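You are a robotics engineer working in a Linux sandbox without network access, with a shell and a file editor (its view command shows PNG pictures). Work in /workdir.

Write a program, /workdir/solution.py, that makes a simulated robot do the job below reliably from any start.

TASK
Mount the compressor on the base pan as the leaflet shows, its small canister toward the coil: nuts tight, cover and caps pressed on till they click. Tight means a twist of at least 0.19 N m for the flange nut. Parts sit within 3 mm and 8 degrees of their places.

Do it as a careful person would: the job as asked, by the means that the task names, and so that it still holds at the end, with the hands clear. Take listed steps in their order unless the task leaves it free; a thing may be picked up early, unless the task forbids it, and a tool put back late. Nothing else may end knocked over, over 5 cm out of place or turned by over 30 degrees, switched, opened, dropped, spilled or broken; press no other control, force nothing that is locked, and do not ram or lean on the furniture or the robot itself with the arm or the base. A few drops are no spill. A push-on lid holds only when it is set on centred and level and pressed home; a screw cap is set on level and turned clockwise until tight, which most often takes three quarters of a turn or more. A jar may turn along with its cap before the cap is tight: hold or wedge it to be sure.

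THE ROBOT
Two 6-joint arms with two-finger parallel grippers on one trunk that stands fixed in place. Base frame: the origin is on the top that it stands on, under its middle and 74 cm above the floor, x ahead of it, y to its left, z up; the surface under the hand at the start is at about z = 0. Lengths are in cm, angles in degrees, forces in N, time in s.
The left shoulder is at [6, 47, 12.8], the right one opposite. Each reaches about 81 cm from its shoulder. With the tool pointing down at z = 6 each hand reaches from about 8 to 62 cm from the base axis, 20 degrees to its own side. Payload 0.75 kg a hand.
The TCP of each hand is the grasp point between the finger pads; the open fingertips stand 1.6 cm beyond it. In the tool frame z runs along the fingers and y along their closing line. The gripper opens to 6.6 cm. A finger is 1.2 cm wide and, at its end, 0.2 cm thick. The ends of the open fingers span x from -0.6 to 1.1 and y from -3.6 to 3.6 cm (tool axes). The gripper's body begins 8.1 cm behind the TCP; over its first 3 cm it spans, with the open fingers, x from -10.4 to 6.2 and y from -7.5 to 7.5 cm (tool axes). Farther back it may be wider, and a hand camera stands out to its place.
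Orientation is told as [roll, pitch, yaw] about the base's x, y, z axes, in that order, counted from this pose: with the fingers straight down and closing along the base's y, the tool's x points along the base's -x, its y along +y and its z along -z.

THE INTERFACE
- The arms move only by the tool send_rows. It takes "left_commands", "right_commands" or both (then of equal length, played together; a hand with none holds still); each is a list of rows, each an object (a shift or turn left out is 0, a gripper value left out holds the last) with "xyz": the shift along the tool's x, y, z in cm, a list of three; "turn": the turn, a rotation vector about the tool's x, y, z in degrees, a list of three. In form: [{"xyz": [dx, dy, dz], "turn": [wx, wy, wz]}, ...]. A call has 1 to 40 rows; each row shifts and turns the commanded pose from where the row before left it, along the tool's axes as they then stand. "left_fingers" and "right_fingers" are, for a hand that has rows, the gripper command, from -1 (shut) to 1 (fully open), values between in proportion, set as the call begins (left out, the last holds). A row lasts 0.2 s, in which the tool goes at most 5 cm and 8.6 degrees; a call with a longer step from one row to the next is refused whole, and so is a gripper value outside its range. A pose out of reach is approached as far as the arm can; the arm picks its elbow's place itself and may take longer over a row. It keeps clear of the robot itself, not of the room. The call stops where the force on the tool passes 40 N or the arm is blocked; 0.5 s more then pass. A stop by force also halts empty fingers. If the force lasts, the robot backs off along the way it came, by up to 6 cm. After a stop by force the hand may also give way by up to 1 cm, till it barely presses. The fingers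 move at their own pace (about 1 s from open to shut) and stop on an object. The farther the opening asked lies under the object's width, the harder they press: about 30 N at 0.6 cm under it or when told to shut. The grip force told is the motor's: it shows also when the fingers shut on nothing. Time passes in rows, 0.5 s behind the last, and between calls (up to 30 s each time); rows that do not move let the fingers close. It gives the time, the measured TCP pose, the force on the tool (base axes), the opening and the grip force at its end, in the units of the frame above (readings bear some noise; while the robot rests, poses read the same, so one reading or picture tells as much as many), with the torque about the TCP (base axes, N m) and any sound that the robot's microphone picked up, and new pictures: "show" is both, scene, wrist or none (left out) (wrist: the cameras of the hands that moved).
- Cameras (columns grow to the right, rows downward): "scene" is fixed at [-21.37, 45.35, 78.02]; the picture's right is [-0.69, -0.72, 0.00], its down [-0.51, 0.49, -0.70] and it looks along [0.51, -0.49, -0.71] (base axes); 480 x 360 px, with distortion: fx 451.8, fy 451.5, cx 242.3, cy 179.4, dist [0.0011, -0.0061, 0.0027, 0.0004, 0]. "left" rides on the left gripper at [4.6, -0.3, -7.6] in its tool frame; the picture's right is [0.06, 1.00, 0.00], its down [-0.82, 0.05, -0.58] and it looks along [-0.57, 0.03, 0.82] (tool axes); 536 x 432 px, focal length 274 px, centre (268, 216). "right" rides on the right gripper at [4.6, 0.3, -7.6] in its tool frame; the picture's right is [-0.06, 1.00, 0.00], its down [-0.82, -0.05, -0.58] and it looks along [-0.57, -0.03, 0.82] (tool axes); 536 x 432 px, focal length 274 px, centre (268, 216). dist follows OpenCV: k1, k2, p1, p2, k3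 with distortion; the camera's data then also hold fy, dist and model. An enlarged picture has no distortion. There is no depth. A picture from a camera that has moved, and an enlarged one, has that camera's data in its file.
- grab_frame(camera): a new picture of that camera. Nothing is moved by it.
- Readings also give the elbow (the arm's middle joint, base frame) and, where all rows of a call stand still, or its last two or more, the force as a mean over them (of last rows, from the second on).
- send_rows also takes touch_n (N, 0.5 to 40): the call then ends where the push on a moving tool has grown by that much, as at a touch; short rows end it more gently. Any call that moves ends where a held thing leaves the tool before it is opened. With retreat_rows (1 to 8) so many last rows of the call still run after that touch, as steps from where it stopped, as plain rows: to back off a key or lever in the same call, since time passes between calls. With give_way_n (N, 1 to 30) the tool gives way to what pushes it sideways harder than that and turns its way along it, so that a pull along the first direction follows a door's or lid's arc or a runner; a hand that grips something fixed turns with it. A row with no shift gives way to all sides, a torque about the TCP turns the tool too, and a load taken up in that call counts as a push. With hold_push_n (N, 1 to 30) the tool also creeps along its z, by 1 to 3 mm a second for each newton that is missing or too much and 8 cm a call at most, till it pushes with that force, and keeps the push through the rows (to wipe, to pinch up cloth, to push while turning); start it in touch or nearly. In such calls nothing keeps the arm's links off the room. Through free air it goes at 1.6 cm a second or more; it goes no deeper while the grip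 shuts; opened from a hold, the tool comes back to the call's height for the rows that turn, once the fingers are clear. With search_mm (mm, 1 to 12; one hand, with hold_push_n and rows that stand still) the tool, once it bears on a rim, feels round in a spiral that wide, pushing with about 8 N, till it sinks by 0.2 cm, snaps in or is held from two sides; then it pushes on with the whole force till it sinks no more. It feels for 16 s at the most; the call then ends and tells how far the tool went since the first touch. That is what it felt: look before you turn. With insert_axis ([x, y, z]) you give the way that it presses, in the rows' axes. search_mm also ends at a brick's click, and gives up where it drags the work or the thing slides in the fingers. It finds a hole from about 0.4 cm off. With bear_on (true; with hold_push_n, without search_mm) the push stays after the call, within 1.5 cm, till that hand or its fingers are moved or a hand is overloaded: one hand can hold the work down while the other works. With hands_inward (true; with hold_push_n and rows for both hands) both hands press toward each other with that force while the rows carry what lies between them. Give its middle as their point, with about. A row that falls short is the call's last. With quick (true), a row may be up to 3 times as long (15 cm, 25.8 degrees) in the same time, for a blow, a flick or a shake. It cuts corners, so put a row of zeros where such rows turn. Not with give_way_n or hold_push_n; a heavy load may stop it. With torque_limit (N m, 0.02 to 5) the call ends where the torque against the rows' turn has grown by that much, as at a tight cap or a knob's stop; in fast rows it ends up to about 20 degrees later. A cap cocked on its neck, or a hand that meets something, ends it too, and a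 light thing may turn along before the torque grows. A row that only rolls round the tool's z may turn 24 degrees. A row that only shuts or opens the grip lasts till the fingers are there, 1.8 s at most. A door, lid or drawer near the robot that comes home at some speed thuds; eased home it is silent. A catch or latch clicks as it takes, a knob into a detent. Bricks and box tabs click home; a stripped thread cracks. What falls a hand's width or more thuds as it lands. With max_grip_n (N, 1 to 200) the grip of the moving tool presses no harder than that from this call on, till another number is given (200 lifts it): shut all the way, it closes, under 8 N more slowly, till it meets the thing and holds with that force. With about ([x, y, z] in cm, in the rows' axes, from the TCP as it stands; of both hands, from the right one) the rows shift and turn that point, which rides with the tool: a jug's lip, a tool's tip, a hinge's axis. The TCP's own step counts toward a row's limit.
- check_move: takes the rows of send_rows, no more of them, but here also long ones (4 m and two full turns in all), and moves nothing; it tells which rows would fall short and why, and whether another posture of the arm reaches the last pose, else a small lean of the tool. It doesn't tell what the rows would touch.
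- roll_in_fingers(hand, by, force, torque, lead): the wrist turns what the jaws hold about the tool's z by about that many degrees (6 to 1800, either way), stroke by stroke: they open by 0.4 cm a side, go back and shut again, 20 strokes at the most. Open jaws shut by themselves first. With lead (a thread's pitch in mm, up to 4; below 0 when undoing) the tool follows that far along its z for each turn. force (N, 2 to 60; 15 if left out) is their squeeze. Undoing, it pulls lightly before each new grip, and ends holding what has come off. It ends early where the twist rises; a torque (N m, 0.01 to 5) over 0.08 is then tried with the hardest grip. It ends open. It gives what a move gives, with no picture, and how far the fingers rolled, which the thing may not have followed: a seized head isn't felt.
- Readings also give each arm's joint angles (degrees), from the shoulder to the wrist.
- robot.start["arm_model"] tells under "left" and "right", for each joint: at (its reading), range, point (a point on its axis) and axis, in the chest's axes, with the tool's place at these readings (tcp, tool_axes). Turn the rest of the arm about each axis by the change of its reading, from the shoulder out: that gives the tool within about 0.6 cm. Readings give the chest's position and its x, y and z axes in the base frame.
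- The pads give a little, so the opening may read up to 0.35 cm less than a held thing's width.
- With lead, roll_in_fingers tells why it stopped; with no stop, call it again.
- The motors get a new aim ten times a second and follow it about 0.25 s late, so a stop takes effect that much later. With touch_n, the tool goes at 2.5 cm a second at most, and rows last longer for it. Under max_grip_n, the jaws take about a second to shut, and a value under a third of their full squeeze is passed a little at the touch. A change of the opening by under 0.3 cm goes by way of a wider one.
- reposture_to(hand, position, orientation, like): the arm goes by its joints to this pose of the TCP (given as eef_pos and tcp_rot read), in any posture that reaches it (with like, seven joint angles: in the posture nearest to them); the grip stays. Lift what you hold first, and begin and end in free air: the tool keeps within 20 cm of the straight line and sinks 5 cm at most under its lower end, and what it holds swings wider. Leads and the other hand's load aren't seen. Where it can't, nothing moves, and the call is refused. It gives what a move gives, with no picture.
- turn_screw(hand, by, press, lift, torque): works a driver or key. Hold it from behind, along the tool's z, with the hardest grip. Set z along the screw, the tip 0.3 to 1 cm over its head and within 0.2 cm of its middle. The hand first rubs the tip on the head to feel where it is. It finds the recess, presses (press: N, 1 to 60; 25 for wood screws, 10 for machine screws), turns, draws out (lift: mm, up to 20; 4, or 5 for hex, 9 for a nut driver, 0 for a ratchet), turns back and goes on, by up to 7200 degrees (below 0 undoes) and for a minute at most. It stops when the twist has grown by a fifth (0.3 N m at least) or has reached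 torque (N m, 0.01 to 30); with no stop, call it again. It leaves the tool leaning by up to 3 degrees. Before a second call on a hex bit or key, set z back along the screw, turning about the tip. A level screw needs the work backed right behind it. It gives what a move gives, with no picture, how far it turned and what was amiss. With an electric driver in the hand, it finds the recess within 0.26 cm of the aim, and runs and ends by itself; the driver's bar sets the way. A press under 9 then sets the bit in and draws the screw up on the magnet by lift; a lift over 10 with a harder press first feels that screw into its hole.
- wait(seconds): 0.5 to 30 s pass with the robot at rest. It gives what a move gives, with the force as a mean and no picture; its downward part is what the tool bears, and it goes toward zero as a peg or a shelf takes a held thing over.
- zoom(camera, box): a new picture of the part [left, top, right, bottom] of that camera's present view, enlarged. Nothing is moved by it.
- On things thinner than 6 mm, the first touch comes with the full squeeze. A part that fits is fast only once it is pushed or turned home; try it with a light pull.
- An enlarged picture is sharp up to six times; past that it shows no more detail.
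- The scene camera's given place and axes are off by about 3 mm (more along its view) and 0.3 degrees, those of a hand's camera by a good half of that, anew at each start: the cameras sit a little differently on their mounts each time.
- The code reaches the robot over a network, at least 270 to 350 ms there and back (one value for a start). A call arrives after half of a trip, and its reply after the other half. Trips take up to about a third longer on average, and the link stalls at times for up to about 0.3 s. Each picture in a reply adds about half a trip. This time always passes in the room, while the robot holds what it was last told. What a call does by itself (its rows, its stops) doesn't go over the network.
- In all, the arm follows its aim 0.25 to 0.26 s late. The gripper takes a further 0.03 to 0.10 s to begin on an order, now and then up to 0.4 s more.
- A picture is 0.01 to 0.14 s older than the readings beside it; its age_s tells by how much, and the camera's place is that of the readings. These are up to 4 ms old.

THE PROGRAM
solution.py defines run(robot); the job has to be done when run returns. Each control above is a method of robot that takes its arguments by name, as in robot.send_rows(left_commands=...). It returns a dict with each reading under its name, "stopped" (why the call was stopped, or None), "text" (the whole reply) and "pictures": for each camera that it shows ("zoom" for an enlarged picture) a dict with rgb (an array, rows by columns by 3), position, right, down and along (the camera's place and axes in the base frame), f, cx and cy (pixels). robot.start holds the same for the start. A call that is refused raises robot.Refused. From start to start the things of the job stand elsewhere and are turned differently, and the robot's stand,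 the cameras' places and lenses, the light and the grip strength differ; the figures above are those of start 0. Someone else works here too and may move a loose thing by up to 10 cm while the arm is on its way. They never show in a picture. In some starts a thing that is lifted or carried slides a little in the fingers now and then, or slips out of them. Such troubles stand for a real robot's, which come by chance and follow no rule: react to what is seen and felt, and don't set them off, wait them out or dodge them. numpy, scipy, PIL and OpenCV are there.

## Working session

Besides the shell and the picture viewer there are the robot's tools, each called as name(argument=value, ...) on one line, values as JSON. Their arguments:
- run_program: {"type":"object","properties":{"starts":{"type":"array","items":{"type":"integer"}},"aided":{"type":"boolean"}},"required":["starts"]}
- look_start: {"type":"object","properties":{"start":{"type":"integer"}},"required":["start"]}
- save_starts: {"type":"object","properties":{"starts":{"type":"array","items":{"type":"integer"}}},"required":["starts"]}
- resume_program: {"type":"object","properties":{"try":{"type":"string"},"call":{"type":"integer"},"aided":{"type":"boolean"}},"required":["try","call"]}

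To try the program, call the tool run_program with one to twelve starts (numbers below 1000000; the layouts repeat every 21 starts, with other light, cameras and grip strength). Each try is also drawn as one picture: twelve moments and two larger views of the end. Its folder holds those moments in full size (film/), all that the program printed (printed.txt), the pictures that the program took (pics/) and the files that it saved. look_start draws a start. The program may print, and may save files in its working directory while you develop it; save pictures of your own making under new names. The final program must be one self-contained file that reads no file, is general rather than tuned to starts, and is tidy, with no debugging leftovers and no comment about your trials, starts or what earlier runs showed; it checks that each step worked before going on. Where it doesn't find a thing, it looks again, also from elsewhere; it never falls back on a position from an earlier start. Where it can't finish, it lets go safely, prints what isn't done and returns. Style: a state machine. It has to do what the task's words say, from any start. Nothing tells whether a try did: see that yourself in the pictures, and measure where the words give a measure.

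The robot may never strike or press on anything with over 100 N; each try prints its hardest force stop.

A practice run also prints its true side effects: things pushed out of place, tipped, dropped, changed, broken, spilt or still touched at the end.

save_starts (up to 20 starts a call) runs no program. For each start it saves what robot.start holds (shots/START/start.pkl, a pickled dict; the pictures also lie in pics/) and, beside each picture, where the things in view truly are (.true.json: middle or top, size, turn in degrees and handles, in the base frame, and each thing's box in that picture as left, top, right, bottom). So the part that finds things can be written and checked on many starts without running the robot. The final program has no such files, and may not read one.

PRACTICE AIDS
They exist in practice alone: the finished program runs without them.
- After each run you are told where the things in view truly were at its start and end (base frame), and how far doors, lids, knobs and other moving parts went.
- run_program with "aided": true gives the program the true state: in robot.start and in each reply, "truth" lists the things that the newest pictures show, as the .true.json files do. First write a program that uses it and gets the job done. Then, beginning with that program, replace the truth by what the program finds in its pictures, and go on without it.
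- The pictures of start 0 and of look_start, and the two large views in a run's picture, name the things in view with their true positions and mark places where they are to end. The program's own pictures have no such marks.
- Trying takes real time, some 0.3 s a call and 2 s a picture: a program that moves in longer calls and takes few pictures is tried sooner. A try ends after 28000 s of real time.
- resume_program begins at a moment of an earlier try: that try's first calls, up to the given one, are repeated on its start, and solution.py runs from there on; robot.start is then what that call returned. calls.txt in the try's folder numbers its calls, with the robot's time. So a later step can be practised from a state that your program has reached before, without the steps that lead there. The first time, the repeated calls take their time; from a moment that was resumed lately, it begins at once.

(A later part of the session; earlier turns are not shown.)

```bash
cd /workdir && cat src/g_plan.py tools/z_dev.py; cat tools/lg tools/mv; cat exp/quicknut.py
```

```text
# ---------------------------------------------------------------- planning

LEANS = (-30, -20, -10, 0, 10, 20, 29, 36)
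STROKES = (30, 40, 50, 60, 90, 120)
HAND_PIECES = (box(-1.9, 1.9, -7.5, 7.5, -9.4, -8.1), box(-3.4, 2.8, -7.5, 7.5, -12, -9.4), box(4.2, 6.4, -1.5, 1.5, -12, -6.7),
               box(-10.7, -3.4, -2.6, 2.6, -13.2, -9.3), cylinder(4.5, -22, -12))
HAND_SKIN = np.concatenate([skin(piece, 1.5) for piece in HAND_PIECES])
FINGER_SKIN = np.concatenate([skin(piece, spacing) for piece, spacing in zip(finger_corners(0.02), (0.55, 0.55, 1.2, 1.2))])


def grip_of(kind, yaw, lean):
    """A part's pose in the frame of a tool that is turned about it and leans about the closing line."""
    tool = turn(z=yaw) @ turn(y=180 + lean) @ frame(-PINCH)
    return inverse(shift(z=kind.hold - apply(tool, finger_corners(0)[0])[:, 2].min()) @ tool)


def opening_for(kind):
    return min(6.6, kind.width + 1.4)


def grip_yaws(kind):
    if kind is COMPRESSOR:
        return [half + yaw for half in (0, 180) for yaw in (0, -15, 15, -30, 30)]
    return np.arange(0, 360, kind.period or 20)


def seat_yaws(seat):
    """The turns with which a part may go onto a seat."""
    return np.arange(0, 360, seat.kind.period if seat.kind.period > 90 else 5 if seat.kind is NUT else 15)


def outlook(arm, x, y, yaw, lean):
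    """The joint angles for a high pose on an arm's own side, from which its camera looks along a yaw."""
    side = np.sign(arm.shoulder[1])
    place = np.array([x, y * side, 30])
    outward = turn(z=bearing(place - arm.shoulder))
    tool = frame(place) @ outward @ turn(y=-lean) @ inverse(outward) @ turn(z=yaw * side) @ turn(y=180)
    return np.clip(arm.joints_for(tool), *JOINT_RANGE)


def home_of(arm):
    return outlook(arm, 28, 46, 0, 0)


@dataclass
class Plan:
    """Which arm takes a part, by which grip, and to which seat."""
    cost: float = np.inf
    part: Part = None
    arm: Arm = None
    grip: np.ndarray = None
    seat: Seat = None
    stroke: float = 0.0


def cheapest(plans):
    return min(plans, key=lambda plan: plan.cost, default=Plan())


class Room:
    """The free room among some solids, for a hand that is open to a width and may hold a part."""

    def __init__(self, solids, width, held=None):
        self.solids = solids
        self.middles, self.radii = np.array([s.middle for s in solids]), np.array([s.radius for s in solids])
        self.points = np.r_[HAND_SKIN, FINGER_SKIN + np.sign(FINGER_SKIN) * (0, width / 2, 0)]
        for solid in held.kind.shape.solids if held else ():
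            self.points = np.r_[self.points, apply(held.grip, skin(solid.corners, 1.0))]
        self.needs = np.r_[0.05 + 0.04 * np.linalg.norm(self.points - PINCH, axis=1), np.full(16, 4.0)]

    def gaps(self, arm, joints):
        """The arm's distances from the table and from each solid near it, less what it needs for its errors."""
        frames = arm.true_frames(joints, arm.load)
        shoulder, elbow, wrist = (pose[:3, 3] for pose in frames[1:4])
        points = np.r_[apply(frames[-1], self.points), np.linspace((shoulder + 2 * elbow) / 3, elbow, 4), np.linspace(elbow, wrist, 12)]
        near = (points ** 2).sum(axis=1) - 2 * self.middles @ points.T < ((self.radii + 4) ** 2 - (self.middles ** 2).sum(axis=1))[:, None]
        gaps = [(solid.distance(points[some]) - self.needs[some]).min() for solid, some in zip(self.solids, near) if some.any()]
        return np.array(gaps + [(points[:, 2] - self.needs).min() + 0.2])

    def cost(self, arm, tools):
        """How awkward the worst of some tool poses is, by the joints' limits and by what stands near."""
        postures = np.array([arm.joints_for(tool) for tool in tools])
        spare = np.minimum(postures - JOINT_RANGE[0], JOINT_RANGE[1] - postures).min(axis=0)
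        if spare.min() < 0 or np.ptp(postures, axis=0).max() > 150:
            return np.inf
        worst = 0
        for joints in postures:
            gaps = self.gaps(arm, joints)
            if gaps.min() < 0:
                return np.inf
            worst = max(worst, 2 * np.exp(-gaps / 0.35).sum())
        return worst + np.sum((1, 1, 3, 1, 1, 1) * np.maximum(0, 1 - spare / (10, 10, 25, 10, 10, 10)) ** 2)

    def is_free(self, arm, path, margin):
        """Whether a path keeps a margin, or else at its ends at least the room that it has there."""
        places = np.array([joint_frames(joints)[-1][:3, 3] for joints in path])
        ends = [self.gaps(arm, path[end]).min() - 0.25 + 0.1 * np.linalg.norm(places - places[end], axis=1) for end in (0, -1)]
        return all(self.gaps(arm, joints).min() > min(margin, *need) for joints, *need in zip(path, *ends))

    def route(self, arm, goal, lowest):
        """Joint angles that lead up, across at the lowest free level and down to a goal."""
        def ladder(joints, level):
            tool = arm.true_frames(joints, arm.load)[-1]
            rise = max(0, level - tool[2, 3])
            lifts = np.linspace(0, rise, 1 + int(np.ceil(rise / 1.5)))[1:]
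            return [joints] + [np.clip(arm.joints_for(shift(z=lift) @ tool), *JOINT_RANGE) for lift in lifts]

        def across(start, end):
            return list(np.linspace(start, end, 2 + int(np.abs((end - start) / (2, 2, 3, 5, 5, 7)).max())))

        for margin, detour, level in itertools.product((1.5, 0.6), (False, True), np.arange(lowest, 33, 2.5)):
            up, down = ladder(arm.joints, level), ladder(goal, level)[::-1]
            stops = [up[-1], *[home_of(arm)] * detour, down[0]]
            path = up + [joints for leg in zip(stops, stops[1:]) for joints in across(*leg)] + down
            if self.is_free(arm, path, margin):
                return path[1:]
        return None


class Planner:
    """Chooses how to move one part."""

    def __init__(self, scene, arms, part):
        self.scene, self.arms, self.part, self.kind = scene, arms, part, part.kind
        self.room = Room(scene.solids(part), opening_for(part.kind))
        self.known = {}

    def placing(self, arm, grip, seat):
        """The cost of the best turn with which a gripped part can go onto a seat, and that turn."""
        poses, tool = [self.scene.where(seat) @ shift(z=z) for z in (0.15, seat.mouth + 1.5)], inverse(grip)
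        return min((self.room.cost(arm, [pose @ turn(z=yaw) @ tool for pose in poses]), yaw) for yaw in seat_yaws(seat))

    def turning(self, seat):
        """The best plan to turn a nut on its stud. Its grip is that in the middle of the stroke."""
        poses, plans = [self.scene.where(seat) @ shift(z=z) for z in (0.15, seat.mouth + 1.5)], []
        for arm, lean in itertools.product(self.arms, LEANS):
            grips = [grip_of(NUT, yaw, lean) for yaw in range(0, 360, 5)]
            costs = [self.room.cost(arm, [pose @ inverse(grip) for pose in poses]) for grip in grips]
            for stroke in STROKES:
                worst = ndimage.maximum_filter1d(costs, stroke // 5 + 1, mode="wrap")
                plans.append(Plan(worst.min() + 240 / stroke, self.part, arm, grips[worst.argmin()], seat, stroke))
        return cheapest(plans)

    def direct(self, pose, seat):
        """The best plan to bring the part from a pose to a seat in one grip."""
        plans = []
        for arm, lean, yaw in itertools.product(self.arms, LEANS, grip_yaws(self.kind)):
            key = arm, seat, lean, yaw if self.kind is COMPRESSOR else 0
            if self.known.get(key) == np.inf or apart(arm.shoulder, pose[:3, 3]) > 72:
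                continue
            grip = grip_of(self.kind, yaw, lean)
            tool = pose @ inverse(grip)
            cost = self.room.cost(arm, [tool, shift(z=3) @ tool]) + (lean - 5) ** 2 / 800
            if cost < np.inf:
                    self.known[key] = self.placing(arm, grip_of(self.kind, key[3], lean), seat)[0]
                cost += self.known[key] + np.abs(arm.joints_for(tool) - arm.joints).sum() / 1500
                plans.append(Plan(cost, self.part, arm, grip, seat))
        return cheapest(plans)

    def free_spots(self):
        """Some bare spots that both arms reach, the best first."""
        spots = self.scene.bare
        reach = np.max([np.linalg.norm((spots - arm.shoulder)[:, :2], axis=1) for arm in self.arms], axis=0)
        room = np.min([solid.distance(spots + height * UP) for solid in self.room.solids for height in (0.2, 3)], axis=0)
        room -= np.linalg.norm(self.kind.shape.points[:, :2], axis=1).max()
        costs = np.where(room > 0.7, np.maximum(reach, 50) / 4 + 4 * np.exp(-room / 1.5), np.inf)
        found = []
        while len(found) < 3 and costs.min() < np.inf:
            found.append(spots[costs.argmin()])
            costs[np.linalg.norm(spots - found[-1], axis=1) < 5] = np.inf
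        return found

    def plan(self, seat):
        """The best plan for a seat; it leads to a spot between the arms if that makes the way much easier."""
        best = self.direct(self.part.pose, seat)
        yaws = range(0, int(self.kind.period), 30) if self.kind.period > 90 else (0,)
        for spot, yaw in itertools.product(self.free_spots(), yaws) if best.cost > 3 else ():
            onward = self.direct(upright(spot, yaw), seat)
            if onward.cost + 1.5 < best.cost:
                relay = self.direct(self.part.pose, Seat(self.kind, None, upright(spot, yaw)))
                relay.cost += onward.cost + 1.5
                best = cheapest([best, relay])
        return best

    def viewpoint(self, arm, seat, tool):
        """A pose beside a tool pose from which the camera sees the seat past the held part."""
        landmark, host = seat.landmark, self.scene.the(seat.host).pose
        screens = [solid.at(self.part.grip) for solid in self.kind.shape.solids] + [Solid(c) for c in finger_corners(arm.width)]
        options = []
        for way in np.r_[circle(1.5, count=8), circle(2.5, count=8), circle(3.5, count=8)]:
            pose = frame(way) @ tool
            points = apply(inverse(pose) @ host, landmark.points)
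            rays = apply(inverse(arm.mount), points)
            seen = (np.abs(rays[:, :2] / rays[:, 2:]) < (0.9, 0.72)).all(axis=1)
            seen &= ~np.any([screen.hides(points, arm.mount[:3, 3], 0.35) for screen in screens], axis=0)
            options.append((self.room.cost(arm, [pose]) - 6 * seen.mean() + 0.3 * np.linalg.norm(way), pose))
        return min(options, key=lambda option: option[0])[1]




# ================================================================ development wrapper
import pickle, os, time as _time, base64, zlib, builtins, traceback, io
np.set_printoptions(suppress=True, precision=2, linewidth=200)
class DevRobot:
    def __init__(s, robot):
        s.r, s.start, s.Refused, s.n, s.t, s.truth = robot, robot.start, robot.Refused, 0, 0, []
    def __getattr__(s, name):
        def call(**k):
            s.n += 1
            r = getattr(s.r, name)(**k)
            s.t = r.get("time_s", s.t)
            if r.get("truth") and r.get("pictures"): s.truth = r["truth"]
            if name == "send_rows":
                h = "left" if "left_commands" in k else "right"
                extra = [l for l in r["text"].split("\n") if not l.startswith(("left", "right", "time_s", "chest"))]
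                CALLS.write(f"{s.n} t{s.t} {h[0]} rows{len(k[h+'_commands'])} {np.sum([c['xyz']+c['turn'] for c in k[h+'_commands']],0)} { {a:b for a,b in k.items() if 'commands' not in a} } pos{r[h+'_eef_pos']} F{r[h+'_force']} T{r[h+'_torque']} w{r[h+'_gripper_width']} g{r[h+'_grip_force']} {r['stopped']} {extra}\n"); CALLS.flush()
                if r["stopped"] or any(w in r["text"].lower() for w in ("sound", "short", "reach", "heard", "click", "thud")): log("   !!", extra)
            return r
        return call
def log(*a):
    LOG.write(f"[{DEV.n} {DEV.t:.0f}s] " + " ".join(str(x) for x in a) + "\n"); LOG.flush()
def print(*a):
    log("PRINT", *a)
    if a[0] != "off": builtins.print(DEV.n, *a)
_fit = View.fit
def _dev_fit(self, shape, guesses, covariance, keep=4):
    fit = _fit(self, shape, guesses, covariance, keep)
    world = self.camera @ fit.pose
    name = next((k.name for k in globals().values() if isinstance(k, Kind) and k.shape is shape), "landmark")
    kind = next((k for k in globals().values() if isinstance(k, Kind) and k.shape is shape), None)
    extra = ""
    if kind and DEV.truth:
        mid = apply(world, (0, 0, kind.height / 2)); c = [t for t in DEV.truth if kind.name.split()[-1] in t["name"]]
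        if c:
            t = min(c, key=lambda t: apart(t["centre"], mid)); extra = f"truth{t['centre']} yaw{t['yaw']} tilt{t['tilt']} err{mid - t['centre']}"
    log(f"   fit {name} q{fit.quality:.2f} shown{fit.shown:.2f} at{world[:3,3]} yaw{yaw_of(world):.1f} tilt{tilt_of(world):.1f} moved{twice(self.camera) @ gap(fit.guess, fit.pose)}", extra)
    im = np.ascontiguousarray(self.rgb.clip(0, 255).astype(np.uint8)); im[self.clear == 0] = im[self.clear == 0] // 2 + np.array([0, 0, 60], np.uint8)
    for u in self.trace(shape, fit.pose)[1]:
        x, y = np.floor(u).astype(int)
        if 0 <= x < im.shape[1] and 0 <= y < im.shape[0]: im[y:y+2, x:x+2] = (255, 0, 255)
    cv2.putText(im, f"{DEV.n} {name} q{fit.quality:.2f} s{fit.shown:.2f}", (3, 18), 0, .6, (255, 255, 0), 1, cv2.LINE_AA)
    cv2.imwrite(f"fit_{DEV.n:04d}.jpg", im[..., ::-1], [cv2.IMWRITE_JPEG_QUALITY, 88])
    return fit
View.fit = _dev_fit
_lower = Arm.lower
def _dev_lower(self, point, place, *a, **k):
    n = DEV.n; r = _lower(self, point, place, *a, **k); log("   lower", DEV.n - n, "miss", place - apply(self.tool, point), "lead", self.lead); return r
Arm.lower = _dev_lower
_glide = Arm.glide
def _dev_glide(self, *a, **k):
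    before = self.tool; r = _glide(self, *a, **k); CALLS.write(f"      glide {a[-1]} went {gap(before, self.tool)} lead {self.lead}\n"); return r
Arm.glide = _dev_glide
def _named():
    d = {n: v for n, v in globals().items() if isinstance(v, (Kind, type)) and (not isinstance(v, type) or v.__module__ == Job.__module__)}
    d.update({f"seat{i}": s for i, s in enumerate(SEATS)}); d["robot"] = DEV; return d
class _P(pickle.Pickler):
    def persistent_id(s, o): return s.names.get(id(o))
class _U(pickle.Unpickler):
    def persistent_load(s, n): return _named()[n]
_step = Job.step
def _dev_step(self, state):
    name = state.__name__; kind = self.goal.kind.name if self.goal else ""
    plan = self.plan
    log("STATE", name, kind, self.arm.hand, f"w{self.arm.width}", f"cost{plan.cost:.1f} stroke{plan.stroke} lean{np.degrees(np.arcsin(plan.grip[0,2])):.0f} to {'seat%d' % SEATS.index(plan.seat) if plan.seat.host else plan.seat.pose[:3,3]}" if name in ("approach", "grasp", "run_down") and plan.part else "", f"cpu{_time.process_time() - T0:.0f}")
    with open(f"ck_{DEV.n:04d}_{name}.pkl", "wb") as f:
        p = _P(f); p.names = {id(v): n for n, v in _named().items()}; p.dump((self, name, DEV.n))
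    if STOP(self, name) or name == "recover" and sum(n for k, n in self.counts.items() if k[1] == "setbacks") > MAXSET: return None
    return _step(self, state)
Job.step = _dev_step
def STOP(job, name): return False
RESUME, MAXSET = None, 4
_swing = Job.swing
def _dev_swing(self, end, *a, **k):
    arm = self.arm; r = _swing(self, end, *a, **k)
    CALLS.write(f"      swing {end} at {yaw_of(inverse(self.target) @ arm.tool @ self.plan.grip):.1f} e {apply(arm.tool,self.plan.grip[:3,3])-self.part.pose[:3,3]}\n"); return r
Job.swing = _dev_swing
_push = Arm.push
def _dev_push(self, point, force):
    r = _push(self, point, force); log("   push", force, "at", apply(self.tool, point), "F", self.reply[self.hand + "_force"], "lead", self.lead); return r
Arm.push = _dev_push
def run(robot):
    global DEV, LOG, CALLS, T0
    DEV, LOG, CALLS, T0 = DevRobot(robot), open("log.txt", "w"), open("moves.txt", "w"), _time.process_time()
    try:
        if RESUME:
            job, name, DEV.n = _U(io.BytesIO(zlib.decompress(base64.b64decode(RESUME)))).load()
            keep, Arm.read_mount = Arm.read_mount, lambda s: None
            fresh = Job(DEV); Arm.read_mount = keep
            for old, new in [(job, fresh), (job.scene, fresh.scene), *zip(job.arms, fresh.arms)]:
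                for k, v in vars(new).items(): vars(old).setdefault(k, v)
            state = getattr(job, name)
            while state: state = job.step(state)
        else:
            Job(DEV).run()
    except Exception:
        log(traceback.format_exc()); raise
#!/bin/bash
# lg run [from [to]]
awk -v a=${2:-0} -v b=${3:-99999} '{n=substr($1,2)+0; if($1!~/^\[/ || (n>=a&&n<=b))print}' /workdir/runs/$1*/log.txt | sed -E 's/ +/ /g; s/\[ /[/g; s/ shown/ s/; s/ cpu[0-9]+//; s/ moved\[[^]]*\]//; s/ [0-9]+s\]/]/' | cut -c1-${W:-170}
#!/bin/bash
awk -v a=${2:-0} -v b=${3:-99999} '{if($1~/^[0-9]/)n=$1+0; if(n>=a&&n<=b)print}' /workdir/runs/$1*/moves.txt | sed -E 's/ +/ /g; s/\[ /[/g; s/, / /g; s/ \{\}//; s/ None \[\]//; s/ t[0-9.]+ / /' | cut -c1-${W:-200}
_run_down = Job.run_down
def run_down(self):
    _run_down(self)
    self.reach_back(0); self.arm.rise(3); self.scene.follow_pan(self.arm); self.scene.mount(self.part, self.goal)
    return self.choose
Job.run_down = run_down
```

```bash
cd /workdir && cat src/b_fit.py; cat src/a_geometry.py | head -170
```

```text
# ---------------------------------------------------------------- fitting shapes to pictures

class Shape:
    """The edges by which a thing shows in a picture, and the solids that it is made of."""

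    def __init__(self, spacing=0.1):
        self.spacing = spacing
        self.points = self.tangents = self.facings = np.zeros((0, 3))
        self.barrels, self.solids = [], []

    def add(self, points, tangents, facings=0.0):
        self.points, self.tangents = np.r_[self.points, points], np.r_[self.tangents, tangents]
        self.facings = np.r_[self.facings, facings * np.ones_like(points)]
        return self

    def ring(self, radius, z, x=0.0, y=0.0, side=0):
        """A level circle; with a side of 1 or -1 only its near or its far half shows."""
        outward = circle(1.0, count=max(16, int(2 * np.pi * radius / self.spacing)))
        return self.add(radius * outward + (x, y, z), np.cross(UP, outward), side * outward)

    def line(self, start, end):
        start, way = np.array(start, float), np.subtract(end, start)
        length = np.linalg.norm(way)
        count = max(3, int(length / self.spacing))
        return self.add(start + np.outer((np.arange(count) + 1) / (count + 1), way), np.tile(way / length, (count, 1)))

    def loop(self, corners):
        for start, end in zip(corners, np.roll(corners, 1, axis=0)):
            self.line(start, end)
        return self

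    def barrel(self, radius, z0, z1, x=0.0, y=0.0):
        """An upright cylinder that shows by its two sides."""
        self.barrels.append((radius, z0, z1, x, y))
        return self.solid(cylinder(radius, z0, z1, x, y))

    def solid(self, corners):
        self.solids.append(Solid(corners))
        return self

    def edges(self, eye):
        """The points and tangents of the edges that are seen from a place."""
        facing = (self.facings * (eye - self.points)).sum(axis=1) >= 0
        points, tangents = [self.points[facing]], [self.tangents[facing]]
        for radius, z0, z1, x, y in self.barrels:
            heights = np.linspace(z0, z1, max(3, int((z1 - z0) / self.spacing / 2)) + 2)[1:-1]
            distance = apart(eye, (x, y))
            for side in (-1, 1) if distance > radius + 0.12 * abs(eye[2] - z1) else ():
                angle = np.arctan2(eye[1] - y, eye[0] - x) + side * np.arccos(radius / distance)
                points.append([x + radius * np.cos(angle), y + radius * np.sin(angle), 0] + np.outer(heights, UP))
                tangents.append(np.tile(UP, (len(heights), 1)))
        points, tangents = np.concatenate(points), np.concatenate(tangents)
        seen = np.ones(len(points), bool)
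        for solid in self.solids:
            seen &= ~solid.hides(points, eye)
        return points[seen], tangents[seen]


@dataclass
class Stance:
    """How an arm stood when its camera took a picture."""
    arm: "Arm"
    joints: np.ndarray
    load: float

    @property
    def camera(self):
        return self.arm.true_frames(self.joints, self.load)[-1] @ self.arm.mount


class View(Stance):
    """A picture of a hand's camera, with what is known to stand in front of things in it."""

    def __init__(self, picture, arm):
        super().__init__(arm, arm.joints, arm.load)
        self.stance = Stance(arm, self.joints, self.load)
        self.rgb = np.asarray(picture["rgb"], np.float32)
        self.smooth = cv2.GaussianBlur(self.rgb, (0, 0), 0.8)
        self.f, self.centre = picture["f"], np.array([picture["cx"], picture["cy"]]) - 0.5
        self.clear = np.zeros(self.rgb.shape[:2], np.uint8)
        self.clear[2:-2, 2:-2] = 1
        self.blockers = []

    def project(self, points):
        return self.centre + self.f * points[..., :2] / np.maximum(points[..., 2:], 0.3)

    def on_level(self, pixels, z):
        """Where the rays of some pixels come down to a height."""
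        flat, camera = (np.asarray(pixels, float) - self.centre) / self.f, self.camera
        rays = np.concatenate([flat, np.ones_like(flat[..., :1])], axis=-1) @ camera[:3, :3].T
        return camera[:3, 3] + rays * (z - camera[2, 3]) / np.minimum(rays[..., 2:], -1e-3)

    def hide(self, corners):
        """Masks a convex body, given by its corners in the camera's frame."""
        ahead, behind = corners[corners[:, 2] > 0.5], corners[corners[:, 2] <= 0.5][:, None]
        if len(ahead):
            cut = ahead + (behind - ahead) * (0.5 - ahead[:, 2:]) / (behind - ahead)[..., 2:]
            pixels = self.project(np.r_[ahead, cut.reshape(-1, 3)])
            cv2.fillConvexPoly(self.clear, cv2.convexHull(pixels.round().astype(np.int32)), 0)

    @staticmethod
    def at(image, pixels):
        index = np.rint(pixels).astype(int)
        return image[index[..., 1].clip(0, image.shape[0] - 1), index[..., 0].clip(0, image.shape[1] - 1)]

    def trace(self, shape, pose):
        """A shape's edges at a pose in the camera's frame: points, pixels and normals."""
        points, tangents = shape.edges(inverse(pose)[:3, 3])
        points, tangents = apply(pose, points), tangents @ pose[:3, :3].T
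        seen = points[:, 2] > 1
        for solid in self.blockers:
            seen &= ~solid.hides(points, np.zeros(3), 0.06)
        pixels = self.project(points[seen])
        along = self.project(points[seen] + 0.01 * tangents[seen]) - pixels
        return points[seen], pixels, along[:, ::-1] * (1, -1) / (np.linalg.norm(along, axis=1, keepdims=True) + 1e-12)

    def edge_maps(self, cell):
        """How much each pixel looks like an edge, for each of twelve directions."""
        blur = max(0.8, cell / 2)
        image = cv2.GaussianBlur(self.rgb, (0, 0), blur)
        gx, gy = (cv2.Sobel(image, cv2.CV_32F, *axis) * (blur + 0.5) / 8 for axis in ((1, 0), (0, 1)))
        xx, xy, yy = ((a * b).sum(axis=2) for a, b in ((gx, gx), (gx, gy), (gy, gy)))
        maps = []
        for angle in np.arange(12) * np.pi / 12:
            c, s = np.float32(np.cos(angle)), np.float32(np.sin(angle))
            share = (c * c * xx + 2 * c * s * xy + s * s * yy) / (xx + yy + 1e-3)
            maps.append(np.where(self.clear, share ** 4 * (xx + yy) / (xx + yy + 60), np.float32(0.25)))
        return np.array(maps)

    def variants(self, shape, pose, steps, cell):
        """Those of some nudges of a pose that differ in more than their place in the picture."""
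        marks = shape.points[::1 + len(shape.points) // 20]
        ray, poses, looks = apply(pose, marks).mean(axis=0), [], np.full((1, len(marks), 2), np.inf)
        for step in steps:
            variant = nudge(pose, step)
            middle = apply(variant, marks).mean(axis=0)
            variant = frame(ray * (middle @ ray) / (ray @ ray) - middle) @ variant
            look = self.project(apply(variant, marks))
            if np.square(looks - look).mean(axis=(1, 2)).min() > cell ** 2:
                poses, looks = poses + [variant], np.r_[looks, [look]]
        return poses

    def search(self, shape, guesses, covariance, keep):
        """Slides variants of each guess across the picture; gives the best matches, each with its guess."""
        steps = np.random.default_rng(0).multivariate_normal(np.zeros(6), 1.5 * covariance, 20 + 400 // len(guesses))
        steps[0] = 0
        scatter = self.project(np.array([apply(nudge(guesses[0], step), shape.points.mean(axis=0)) for step in steps]))
        span = np.clip(2.5 * scatter.std(axis=0).max(), 3, 150)
        cell = max(1.0, span / 18)
        ticks = np.arange(-np.ceil(span / cell), np.ceil(span / cell) + 1) * cell
        offsets = np.stack(np.meshgrid(ticks, ticks), axis=-1).reshape(-1, 2)
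        maps, found = self.edge_maps(cell), []
        for guess in guesses:
            for pose in self.variants(shape, guess, steps, cell):
                points, pixels, normals = self.trace(shape, pose)
                if len(points) < 8:
                    continue
                some = slice(None, None, 1 + len(points) // 150)
                layer = np.rint(np.arctan2(normals[some, 1], normals[some, 0]) * 12 / np.pi).astype(int) % 12
                index = np.rint(pixels[some] + offsets[:, None]).astype(int)
                scores = maps[layer, index[..., 1].clip(0, maps.shape[1] - 1), index[..., 0].clip(0, maps.shape[2] - 1)]
                scores = scores.mean(axis=1) - 0.03 * (offsets ** 2).sum(axis=1) / span ** 2
                found.append((scores.max(), shift(*offsets[scores.argmax()] * points[:, 2].mean() / self.f) @ pose, guess))
        return [match[1:] for match in sorted(found, key=lambda match: -match[0])[:keep]]

    def nearest_edges(self, pixels, normals, reach):
        """How far along its normal each pixel lies from an edge, and how clear that edge is."""
        steps = np.arange(-reach - 2, reach + 3)
        along = normals[:, ::-1] * (1, -1)
        profile = 0
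        for side in (-1.5, 0, 1.5):
            grid = (pixels + side * along)[:, None] + steps[:, None] * normals[:, None]
            profile = profile + cv2.remap(self.smooth, grid.astype(np.float32), None, cv2.INTER_LINEAR,
                                          borderMode=cv2.BORDER_REPLICATE) / 3
        slope = np.linalg.norm(profile[:, 2:] - profile[:, :-2], axis=2) / 2
        before, here, after = slope[:, :-2], slope[:, 1:-1], slope[:, 2:]
        merit = (here >= before) * (here > after) * np.sqrt(here) * np.exp(-(steps[2:-2] / reach) ** 2)
        best = np.arange(len(pixels)), merit.argmax(axis=1)
        bend = np.minimum(before[best] - 2 * here[best] + after[best], -1e-6)
        offsets = steps[2:-2][best[1]] + np.clip((before[best] - after[best]) / (2 * bend), -0.5, 0.5)
        return offsets, (merit[best] > 0) * here[best] ** 2 / (here[best] ** 2 + 9)

    def refine(self, shape, pose, guess, covariance):
        """Draws a pose onto the picture's edges, while its covariance holds it to the guess."""
        firmness = np.linalg.inv(covariance)
        scale = self.f / max(apply(pose, shape.points.mean(axis=0))[2], 3)
        noise = max(0.5, 0.009 * scale)
        for width in (10, 7, 5, 4, 3, 3, 3):
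            points, pixels, normals = self.trace(shape, pose)
            shown = self.at(self.clear, pixels) > 0
            if shown.sum() < 8:
                return Fit(self.stance, pose, guess)
            points, pixels, normals = points[shown], pixels[shown], normals[shown]
            offsets, clarity = self.nearest_edges(pixels, normals, int(np.ceil(width * noise)))
            pull = np.c_[normals, -(normals * points[:, :2]).sum(axis=1) / points[:, 2]] * self.f / points[:, 2:]
            slopes = np.c_[pull, np.radians(np.cross(points - pose[:3, 3], pull))]
            worth = min(1.0, 30 / len(points), shape.spacing * scale / 3) / noise ** 2
            strain, step = firmness @ gap(pose, guess), np.zeros(6)
            for _ in range(5):
                weights = worth * clarity / (1 + ((offsets - slopes @ step) / (0.35 * width * noise)) ** 2) ** 2
                normal, right = slopes.T @ (weights[:, None] * slopes), slopes.T @ (weights * offsets)
                step = np.linalg.solve(normal + firmness, right + strain)
            pose = nudge(pose, step)
        quality = np.mean(clarity * (np.abs(offsets - slopes @ step) < 2 * noise))
        whole = len(shape.edges(inverse(pose)[:3, 3])[0])
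        return Fit(self.stance, pose, guess, quality, len(points) / max(whole, len(points)), normal, right - normal @ step)

    def fit(self, shape, guesses, covariance, keep=4):
        """The best fit of a shape near any of some poses in the camera's frame."""
        fits = [self.refine(shape, pose, guess, covariance) for pose, guess in self.search(shape, guesses, covariance, keep)]
        return max(fits, key=lambda fit: fit.quality * np.sqrt(fit.shown), default=Fit(self.stance, guesses[0], guesses[0]))


@dataclass
class Fit:
    """A shape's pose in a camera's frame, with the normal equations that the edges give for it."""
    stance: Stance
    pose: np.ndarray
    guess: np.ndarray
    quality: float = 0.0
    shown: float = 0.0
    normal: np.ndarray = None
    right: np.ndarray = None


"""Mounts a compressor on its base pan with two soft-jointed arms.

Lengths are in cm and angles in degrees, unless a name says otherwise. A pose is a 4 x 4 matrix.
The arms' readings are off by millimetres and degrees, so the program calibrates both arms from
its own pictures and measures each part and each seat from close by before it acts on them.
"""
import copy
import itertools
from collections import Counter
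from dataclasses import dataclass, field

import cv2
import numpy as np
from scipy import ndimage
from scipy.linalg import block_diag
from scipy.spatial import ConvexHull

HANDS = ("left", "right")
UP = np.array([0.0, 0.0, 1.0])


# ---------------------------------------------------------------- poses

def rotation(vector):
    return cv2.Rodrigues(np.radians(np.asarray(vector, float)))[0]


def rotation_vector(matrix):
    skew = np.array([matrix[2, 1] - matrix[1, 2], matrix[0, 2] - matrix[2, 0], matrix[1, 0] - matrix[0, 1]]) / 2
    sine, cosine = np.linalg.norm(skew), (np.trace(matrix[:3, :3]) - 1) / 2
    if cosine < -0.9:
        return np.degrees(cv2.Rodrigues(np.array(matrix[:3, :3]))[0].ravel())
    return skew * np.degrees(np.arctan2(sine, cosine) / max(sine, 1e-15))


def frame(place=(0, 0, 0), axes=np.eye(3)):
    pose = np.eye(4)
    pose[:3, :3], pose[:3, 3] = axes[:3, :3], place
    return pose


def shift(x=0.0, y=0.0, z=0.0):
    return frame((x, y, z))


def turn(x=0.0, y=0.0, z=0.0):
    return frame(axes=rotation((x, y, z)))


def inverse(pose):
    return frame(-pose[:3, 3] @ pose[:3, :3], pose[:3, :3].T)


def apply(pose, points):
    return np.asarray(points, float) @ pose[:3, :3].T + pose[:3, 3]


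def small_pose(step):
    """The pose for a step of three shifts and a rotation vector."""
    return frame(step[:3], rotation(step[3:]))


def step_of(pose):
    return np.r_[pose[:3, 3], rotation_vector(pose)]


def nudge(pose, step):
    """A pose shifted along, and turned in its place about, the axes that it is given in."""
    return frame(pose[:3, 3] + step[:3], rotation(step[3:]) @ pose[:3, :3])


def gap(start, end):
    """The nudge that leads from one pose to another."""
    return np.r_[end[:3, 3] - start[:3, 3], rotation_vector(end[:3, :3] @ start[:3, :3].T)]


def twice(pose):
    """The matrix that carries a step from a pose's axes into those that the pose is given in."""
    return np.kron(np.eye(2), pose[:3, :3])


def wrap(angle, period=360.0):
    return (angle + period / 2) % period - period / 2


def bearing(vector):
    return np.degrees(np.arctan2(vector[1], vector[0]))


def yaw_of(pose):
    return bearing(pose[:3, 0])


def tilt_of(pose):
    return np.degrees(np.arccos(np.clip(pose[2, 2], -1, 1)))


def upright(place, yaw=0.0):
    return frame(place, rotation((0, 0, yaw)))


def apart(a, b):
    """The distance between two places as seen from above."""
    return float(np.hypot(a[0] - b[0], a[1] - b[1]))


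def camera_of(picture):
    left, _, right = np.linalg.svd(np.array([picture["right"], picture["down"], picture["along"]]).T)
    return frame(picture["position"], left @ right)


def circle(radius, z=0.0, x=0.0, y=0.0, count=20):
    angles = np.arange(count) * 2 * np.pi / count
    return np.c_[x + radius * np.cos(angles), y + radius * np.sin(angles), np.full(count, z)]


def rectangle(x0, x1, y0, y1, z):
    return np.array([[x0, y0, z], [x1, y0, z], [x1, y1, z], [x0, y1, z]], float)


def cylinder(radius, z0, z1, x=0.0, y=0.0, count=16):
    return np.r_[circle(radius, z0, x, y, count), circle(radius, z1, x, y, count)]


def box(x0, x1, y0, y1, z0, z1):
    return np.r_[rectangle(x0, x1, y0, y1, z0), rectangle(x0, x1, y0, y1, z1)]


def swollen(corners, margin):
    return (corners[:, None] + box(*(-margin, margin) * 3)).reshape(-1, 3)


def skin(corners, spacing):
    """Points all over the surface of a convex body."""
    count = int(2 * np.ptp(corners, axis=0).max() / spacing) + 1
    shares = np.array([(i, j, count - i - j) for i in range(count + 1) for j in range(count + 1 - i)]) / count
    points = (shares @ corners[ConvexHull(corners).simplices]).reshape(-1, 3)
    return np.r_[corners, points[np.unique(np.rint(points / spacing), axis=0, return_index=True)[1]]]


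class Solid:
    """A convex body, given by its corners."""

    def __init__(self, corners):
        hull = ConvexHull(corners)
        self.corners, self.planes = hull.points[hull.vertices], np.unique(hull.equations.round(6), axis=0)
        self.middle = self.corners.mean(axis=0)
        self.radius = np.linalg.norm(self.corners - self.middle, axis=1).max()

    def at(self, pose):
        moved, normals = copy.copy(self), self.planes[:, :3] @ pose[:3, :3].T
        moved.corners, moved.middle = apply(pose, self.corners), apply(pose, self.middle)
        moved.planes = np.c_[normals, self.planes[:, 3] - normals @ pose[:3, 3]]
        return moved

    def distance(self, points):
        """A lower bound of each point's distance; it is below zero inside."""
        return (points @ self.planes[:, :3].T + self.planes[:, 3]).max(axis=-1)

    def hides(self, points, eye, margin=-0.02):
        start = points @ self.planes[:, :3].T + self.planes[:, 3] - margin
        slope = (eye - points) @ self.planes[:, :3].T
        crossing = -start / np.where(slope == 0, 1e-12, slope)
        enter = np.where(slope < 0, crossing, 0).max(axis=1)
        leave = np.where(slope >= 0, crossing, 1).min(axis=1)
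        return enter < leave
```

```bash
cd /workdir && W=210 tools/lg 040_start9 520 900
```

```text
[520] STATE align overload protector left w1.36
[522] fit overload protector q0.97 s0.67 at[27.33 12.43 13.97] yaw150.6 tilt0.3 truth[27.1, 11.9, 14.2] yaw-178.0 tilt7 err[0.23 0.53 0.47]
[524] fit landmark q0.94 s0.77 at[28.71 10.47 2.35] yaw0.3 tilt0.3 
[524] STATE insert overload protector left w1.36
[530] lower 5 miss [-0.02 -0.03 0.14] lead [0.26 0.54 0.38 -0.12 -0.15 0.33]
[534] lower 4 miss [-0.09 0.14 -0.28] lead [-0.24 1.09 0.96 0.01 -0.23 -0.35]
[541] lower 5 miss [-0.09 0.03 0.02] lead [0.35 0.28 0.66 -0.25 -0.22 0.4 ]
[546] lower 5 miss [-0.05 0.19 -0.29] lead [0.33 0.98 1.1 -0.11 -0.27 0.25]
[552] lower 4 miss [-0.06 0.07 -0.03] lead [-0.3 0.08 0.7 0.11 -0.46 -0.46]
[557] lower 5 miss [-0.07 0.17 -0.29] lead [0.3 0.78 0.92 -0.02 0.41 0.32]
[563] lower 4 miss [-0.03 0.11 -0.02] lead [0.27 0.78 0.23 0.09 -0.02 0.05]
[568] lower 5 miss [-0.12 0.12 -0.32] lead [-0.38 0.92 0.99 -0.06 0.35 -0.2 ]
[574] lower 4 miss [-0.07 0.09 0.07] lead [0.17 0.63 0.29 0.08 0.04 0.01]
[578] lower 4 miss [-0.18 0.1 -0.33] lead [-0.39 0.89 1.14 -0.15 -0.39 -0.39]
[585] lower 5 miss [0. -0.03 0.03] lead [0.12 0.62 0.27 -0.21 -0.21 0.04]
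[589] lower 4 miss [-0.09 0.1 -0.32] lead [-0.21 1.01 0.86 -0.18 -0.1 -0.12]
[590] PRINT overload protector, insert: the part does not go onto its seat
[590] STATE recover overload protector left w1.35
[593] fit overload protector q0.92 s0.64 at[28.28 11.21 12.8 ] yaw149.7 tilt9.2 truth[27.9, 10.8, 12.7] yaw-176.0 tilt4 err[0.33 0.51 0.79]
[593] STATE carry overload protector left w1.35
[596] fit overload protector q0.75 s0.62 at[28.36 11.24 15.71] yaw149.7 tilt9.0 truth[28.0, 10.8, 15.5] yaw-176.0 tilt5 err[0.32 0.54 0.9 ]
[598] STATE align overload protector left w1.35
[600] fit overload protector q0.82 s0.64 at[28.17 12.81 13.71] yaw120.3 tilt2.0 truth[27.9, 12.5, 13.7] yaw154.0 tilt4 err[0.27 0.33 0.71]
[602] fit landmark q0.85 s0.86 at[28.78 10.39 2.35] yaw0.1 tilt0.4 
[605] fit overload protector q0.82 s0.64 at[28.19 12.9 13.69] yaw120.3 tilt1.1 truth[27.9, 12.6, 13.6] yaw155.0 tilt6 err[0.29 0.31 0.79]
[607] fit landmark q0.90 s0.87 at[28.76 10.4 2.36] yaw0.2 tilt0.4 
[607] STATE insert overload protector left w1.35
[612] lower 4 miss [0.04 0.23 -0.04] lead [0.6 0.51 0.68 0.09 0.38 0.38]
[615] lower 3 miss [0.01 0.23 -0.66] lead [0.31 1.01 0.93 0.07 -0.29 0.21]
[621] lower 4 miss [-0.1 0.1 -0.34] lead [-0.54 0.88 0.48 0.1 -0.04 -0.27]
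[625] lower 4 miss [0.08 0.3 -0.66] lead [0.64 0.87 0.97 0.29 -0.04 0.3 ]
[630] lower 3 miss [0.06 0.16 -0.34] lead [0.31 1.02 0.78 0.2 -0.41 0.37]
[635] lower 5 miss [-0.02 0.34 -0.63] lead [0.72 0.59 1.32 0.16 0.52 0.32]
[640] lower 3 miss [-0.25 -0.01 -0.32] lead [-0.58 0.76 0.69 -0.01 -0.03 -0.08]
[643] lower 3 miss [-0.25 0.16 -0.9 ] lead [-0.37 0.81 0.9 -0.06 0.05 -0.04]
[649] lower 4 miss [-0.08 0.19 -0.05] lead [0.22 0.66 1.02 -0.12 -0.11 0.6 ]
[652] lower 3 miss [-0.08 0.24 -0.65] lead [0.31 1. 0.88 0.01 -0.09 0.08]
[658] lower 4 miss [0.03 0.15 -0.03] lead [0.41 0.64 0.81 0.09 0.05 0.3 ]
[661] lower 3 miss [-0.03 0.2 -0.64] lead [0.32 1.07 0.92 -0.12 -0.26 0.48]
[662] PRINT overload protector, insert: the part does not go onto its seat
[662] STATE recover overload protector left w1.35
[665] fit overload protector q0.78 s0.64 at[28.2 11.15 12.73] yaw118.8 tilt8.2 truth[27.9, 10.8, 12.8] yaw155.0 tilt7 err[0.24 0.43 0.63]
[665] STATE carry overload protector left w1.35
[668] fit overload protector q0.84 s0.47 at[28.26 11.41 14.84] yaw118.6 tilt9.1 truth[28.0, 11.1, 15.2] yaw155.0 tilt7 err[0.19 0.4 0.33]
[669] STATE align overload protector left w1.35
[671] fit overload protector q0.86 s0.62 at[30.64 13.94 13.69] yaw120.4 tilt1.6 truth[30.4, 13.5, 14.2] yaw157.0 tilt12 err[0.26 0.42 0.19]
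[673] fit landmark q0.72 s0.97 at[28.74 10.44 2.4 ] yaw0.2 tilt0.5 
[676] fit overload protector q0.91 s0.64 at[30.59 13.94 13.51] yaw120.1 tilt0.5 truth[30.4, 13.5, 14.0] yaw156.0 tilt10 err[0.2 0.43 0.21]
[678] fit landmark q0.71 s0.97 at[28.74 10.41 2.38] yaw0.2 tilt0.5 
[678] STATE insert overload protector left w1.35
[683] lower 4 miss [0.06 -0. 0.01] lead [0.29 0.59 0.25 0.13 -0.23 0.05]
[690] lower 7 miss [-0.03 0.22 -0.07] lead [0.47 1.05 1.01 0.12 0.17 0.42]
[694] lower 4 miss [-0.04 0.23 -0.16] lead [0.35 0.95 0.79 0.11 0.16 0.18]
[694] STATE release overload protector left w1.35
[697] fit overload protector q0.84 s0.64 at[28.25 11.36 12.38] yaw119.5 tilt6.6 truth[28.0, 10.8, 12.8] yaw156.0 tilt7 err[0.24 0.48 0.27]
[699] STATE check overload protector left w2.85
[701] fit overload protector q0.74 s1.00 at[28.27 11.56 12.8 ] yaw119.5 tilt7.0 truth[28.0, 10.9, 12.7] yaw155.0 tilt0 err[0.26 0.58 0.79]
[701] PRINT off [0.08 0.19 0.65 7.36 -1.39 -0.93]
[701] STATE choose overload protector left w2.85
[701] STATE approach terminal cover left w2.85 cost0.6 stroke0.0 lean10 to seat8
[706] fit terminal cover q0.80 s1.00 at[38.08 59.21 -0.25] yaw115.5 tilt0.4 truth[38.2, 58.8, 1.2] yaw25.0 tilt0 err[-0.11 0.42 -0.25]
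[706] STATE approach terminal cover left w6.55 cost0.6 stroke0.0 lean-0 to seat8
[710] fit terminal cover q0.68 s1.00 at[38.22 59.33 -0.08] yaw115.5 tilt0.2 truth[38.2, 58.8, 1.2] yaw25.0 tilt0 err[0.02 0.54 -0.08]
[710] STATE grasp terminal cover left w6.55 cost0.5 stroke0.0 lean-0 to seat8
[714] fit terminal cover q0.67 s1.00 at[38.21 59.35 -0.02] yaw115.5 tilt0.1 truth[38.2, 58.8, 1.2] yaw25.0 tilt0 err[0. 0.55 -0.02]
[721] lower 6 miss [0.1 0.03 -0.02] lead [0.39 1.02 -0.37 -0.31 -0.14 0.45]
[724] fit terminal cover q0.80 s0.82 at[38.03 59.34 0.02] yaw115.5 tilt3.1 truth[38.1, 58.8, 1.2] yaw25.0 tilt0 err[-0.04 0.48 0.02]
[724] STATE carry terminal cover left w4.76
[727] fit terminal cover q0.78 s0.82 at[38.36 59.5 2.61] yaw115.6 tilt0.5 truth[38.4, 58.9, 3.9] yaw25.0 tilt0 err[-0.05 0.61 -0.09]
[729] STATE align terminal cover left w4.76
[731] fit terminal cover q0.86 s0.82 at[25.99 10.59 13.95] yaw-179.5 tilt2.2 truth[25.8, 10.1, 15.1] yaw90.0 tilt1 err[0.24 0.49 0.05]
[733] fit landmark q0.87 s0.58 at[28.71 10.48 2.37] yaw-0.2 tilt0.4 
[736] fit terminal cover q0.90 s0.82 at[26.02 10.7 13.92] yaw179.8 tilt0.4 truth[25.8, 10.2, 15.1] yaw89.0 tilt1 err[0.23 0.5 0.02]
[738] fit landmark q0.94 s0.59 at[28.73 10.46 2.38] yaw-0.0 tilt0.4 
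[738] STATE insert terminal cover left w4.76
[743] lower 4 miss [0.02 0.01 0.03] lead [0.39 -0.09 0.41 -0.23 -0.1 0.34]
[747] !! ['heard: snap']
[747] lower 4 miss [0.02 0.01 0.12] lead [0.25 0.52 0.27 0.02 0.02 0.14]
[749] lower 2 miss [-0. 0.03 -0.35] lead [0.28 0.9 1.34 -0.13 -1.06 0.35]
[749] STATE press terminal cover left w4.73
[750] push [-0. -0. -8.] at [28.21 10.46 11.51] F [0.2, -0.7, 11.5] lead [0.01 1.44 1.13 -0.13 0.21 0.04]
[751] push [-0. -0. -12.] at [28.19 10.46 11.5 ] F [0.1, -2.4, 14.3] lead [-0.05 1.76 1.51 0.02 0.18 0.05]
[752] push [-0. -0. -16.] at [28.19 10.46 11.49] F [-0.6, 0.5, 16.0] lead [-0.03 2.15 1.77 -0.09 0.32 0.09]
[753] push [-0. -0. -20.] at [28.19 10.47 11.49] F [-0.5, -2.5, 20.4] lead [-0.02 2.48 2.16 -0.16 0.26 0.02]
[754] push [-0. -0. -24.] at [28.19 10.47 11.49] F [0.6, -2.5, 23.8] lead [-0.05 2.9 2.4 -0.13 0.43 -0.01]
[755] push [-0. -0. -28.] at [28.19 10.48 11.48] F [1.1, -1.8, 28.1] lead [-0.05 3.27 2.69 -0.16 0.52 0.09]
[756] push [-0. -0. -32.] at [28.17 10.49 11.49] F [1.9, -5.0, 32.2] lead [-0.04 3.68 2.98 -0.18 0.56 0. ]
[756] PRINT no click
[756] STATE release terminal cover left w4.73
[759] fit terminal cover q0.77 s0.82 at[28.14 10.5 11.69] yaw178.1 tilt1.8 truth[27.9, 10.0, 12.8] yaw89.0 tilt0 err[0.27 0.48 0.09]
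[761] STATE check terminal cover left w6.27
[763] fit terminal cover q0.80 s0.98 at[28.2 10.49 11.72] yaw179.2 tilt0.6 truth[27.9, 10.0, 12.8] yaw89.0 tilt0 err[0.31 0.48 0.12]
[763] PRINT off [0.01 0. 0.47 0.42 0.22 -0.81]
[763] STATE choose terminal cover left w6.27
[763] STATE approach blue cap left w6.27 cost0.7 stroke0.0 lean10 to seat9
[767] fit blue cap q0.93 s1.00 at[20.53 38.48 0.04] yaw0.0 tilt0.0 truth[20.5, 38.1, 0.8] yaw169.0 tilt0 err[0.03 0.38 -0.01]
[767] STATE grasp blue cap left w6.59 cost0.6 stroke0.0 lean10 to seat9
[771] fit blue cap q0.95 s1.00 at[20.54 38.48 0.04] yaw-0.0 tilt0.0 truth[20.5, 38.1, 0.8] yaw169.0 tilt0 err[0.04 0.38 -0.01]
[777] lower 5 miss [-0.01 -0. 0.04] lead [-0.24 0.34 0.59 -0.01 -0.18 -0.29]
[780] fit blue cap q0.92 s0.63 at[20.51 38.46 0.02] yaw-0.0 tilt0.1 truth[20.5, 38.1, 0.8] yaw169.0 tilt0 err[0.01 0.36 -0.03]
[780] STATE carry blue cap left w1.53
[783] fit blue cap q0.91 s0.63 at[20.7 38.27 2.63] yaw-0.5 tilt0.4 truth[20.7, 37.9, 3.3] yaw168.0 tilt0 err[-0. 0.37 0.08]
[784] STATE align blue cap left w1.53
[786] fit blue cap q0.93 s0.62 at[32.1 9.06 16.87] yaw61.4 tilt0.3 truth[31.9, 8.6, 17.5] yaw-130.0 tilt0 err[0.2 0.46 0.12]
[788] fit landmark q0.75 s0.31 at[28.67 10.37 2.4 ] yaw-0.0 tilt0.7 
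[791] fit blue cap q0.93 s0.62 at[32.33 8.87 16.78] yaw59.9 tilt0.6 truth[32.1, 8.4, 17.5] yaw-131.0 tilt1 err[0.24 0.48 0.03]
[793] fit landmark q0.72 s0.31 at[28.7 10.38 2.41] yaw-0.1 tilt0.6 
[793] STATE insert blue cap left w1.53
[798] lower 4 miss [0.02 -0.02 0.1 ] lead [-0.28 0.15 0.16 0.07 0.11 0.12]
[802] lower 4 miss [-0.01 -0.01 0.07] lead [0.1 0.25 0.66 0.11 -0.16 0.24]
[806] !! ['heard: snap']
[807] lower 5 miss [-0.12 0.01 -0.2 ] lead [-0.01 0.85 1.47 0.15 -0.8 0.33]
[807] STATE press blue cap left w1.53
[808] push [-0. -0. -8.] at [33.54 10.38 13.98] F [-3.3, 2.8, 9.3] lead [-0.03 1.5 1.19 0.39 -0.48 0.01]
[809] push [-0. -0. -12.] at [33.58 10.37 13.97] F [1.1, 1.1, 16.4] lead [-0.03 1.69 1.78 0.31 -0.84 0.02]
[810] push [-0. -0. -16.] at [33.61 10.37 13.96] F [-3.3, 4.5, 18.5] lead [-0.06 2.4 1.58 0.44 -0.5 -0.03]
[811] push [-0. -0. -20.] at [33.68 10.38 13.94] F [-2.9, 4.7, 20.1] lead [-0.08 2.71 1.99 0.48 -0.76 -0.04]
[812] push [-0. -0. -24.] at [33.74 10.38 13.55] F [0.4, -0.3, 23.0] lead [-0.11 2.73 2.15 0.63 -0.8 0.04]
[813] push [-0. -0. -28.] at [33.79 10.41 12.76] F [1.8, -0.6, 24.3] lead [-0.04 2.91 2.02 0.54 -0.62 -0.03]
[814] push [-0. -0. -32.] at [33.89 10.45 11.53] F [0.9, -3.8, 19.6] lead [-0.19 3.06 1.83 0.8 -0.3 -0. ]
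[814] PRINT no click
[814] STATE release blue cap left w1.21
[815] !! ['heard: pop']
[817] fit blue cap q0.48 s0.63 at[32.7 10.32 11.43] yaw59.4 tilt3.3 truth[33.3, 9.8, 14.8] yaw-145.0 tilt1 err[-0.56 0.51 -2.62]
[819] fit blue cap q0.62 s0.53 at[32.54 10.2 13.51] yaw59.4 tilt1.6 truth[33.3, 9.8, 14.9] yaw-145.0 tilt1 err[-0.76 0.38 -0.64]
[821] STATE check blue cap left w2.97
[823] fit blue cap q0.40 s1.00 at[32.72 10.24 13.76] yaw59.4 tilt2.1 truth[33.3, 9.9, 14.8] yaw-147.0 tilt0 err[-0.56 0.31 -0.29]
[823] fit blue cap q0.64 s1.00 at[32.69 10.2 14.72] yaw59.4 tilt0.8 truth[33.3, 9.9, 14.8] yaw-147.0 tilt0 err[-0.62 0.29 0.67]
[823] PRINT off [-0.8 -0.19 0.86 0.81 -1.01 -0.56]
[823] STATE choose blue cap left w2.97
[823] STATE approach red cap left w2.97 cost0.9 stroke0.0 lean10 to seat10
[827] fit red cap q0.96 s1.00 at[43.18 35.74 0.02] yaw-0.0 tilt0.0 truth[43.1, 35.2, 0.8] yaw-32.0 tilt0 err[0.08 0.54 -0.03]
[827] STATE grasp red cap left w6.62 cost0.9 stroke0.0 lean10 to seat10
[831] fit red cap q0.95 s1.00 at[43.18 35.75 0.02] yaw0.0 tilt0.0 truth[43.1, 35.2, 0.8] yaw-32.0 tilt0 err[0.08 0.55 -0.03]
[837] lower 5 miss [-0.02 -0.01 -0.04] lead [0.12 0.73 0.54 -0.15 -0.04 0.32]
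[840] fit red cap q0.92 s0.68 at[43.12 35.7 0.45] yaw-0.1 tilt5.3 truth[43.1, 35.2, 0.8] yaw-32.0 tilt0 err[-0.04 0.46 0.4 ]
[840] STATE carry red cap left w1.33
[843] fit red cap q0.92 s0.68 at[43.35 35.72 3.1 ] yaw0.1 tilt5.7 truth[43.3, 35.3, 3.4] yaw-32.0 tilt0 err[-0.01 0.37 0.45]
[844] STATE align red cap left w1.33
[846] fit red cap q0.98 s0.61 at[31.85 9.5 16.03] yaw-44.9 tilt6.2 truth[31.7, 9.1, 16.7] yaw-77.0 tilt6 err[0.23 0.39 0.08]
[848] fit landmark q0.91 s0.23 at[28.79 10.39 2.45] yaw0.6 tilt0.4 
[848] PRINT red cap, align: the seat is not where it was seen
[848] STATE recover red cap left w1.33
[851] fit red cap q0.97 s0.61 at[31.92 9.51 16. ] yaw-44.8 tilt5.9 truth[31.7, 9.0, 16.7] yaw-77.0 tilt6 err[0.3 0.5 0.05]
[851] STATE carry red cap left w1.33
[854] fit red cap q0.97 s0.61 at[31.96 9.43 18.63] yaw-44.6 tilt5.7 truth[31.8, 9.0, 19.3] yaw-76.0 tilt6 err[0.24 0.43 0.08]
[855] STATE align red cap left w1.33
[857] fit red cap q0.97 s0.61 at[27.64 10.72 16.78] yaw135.9 tilt0.5 truth[27.4, 10.2, 17.5] yaw104.0 tilt1 err[0.24 0.51 0.03]
[859] fit landmark q0.92 s0.17 at[28.91 10.48 2.27] yaw0.7 tilt0.2 
[859] PRINT red cap, align: the seat is not where it was seen
[859] STATE recover red cap left w1.33
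[862] fit red cap q0.91 s0.69 at[27.69 10.72 17.28] yaw135.8 tilt5.5 truth[27.4, 10.2, 17.5] yaw104.0 tilt1 err[0.36 0.51 0.53]
[862] STATE carry red cap left w1.33
[865] fit red cap q0.94 s0.68 at[27.81 10.61 20.12] yaw136.3 tilt5.4 truth[27.4, 10.1, 20.4] yaw105.0 tilt0 err[0.48 0.51 0.47]
[866] STATE align red cap left w1.33
[868] fit red cap q0.97 s0.61 at[31.87 9.43 16.19] yaw-45.0 tilt5.5 truth[31.7, 9.0, 16.9] yaw-77.0 tilt5 err[0.24 0.42 0.03]
[870] fit landmark q0.91 s0.25 at[28.78 10.4 2.44] yaw0.6 tilt0.4 
[870] PRINT red cap, align: the seat is not where it was seen
[870] STATE recover red cap left w1.33
```

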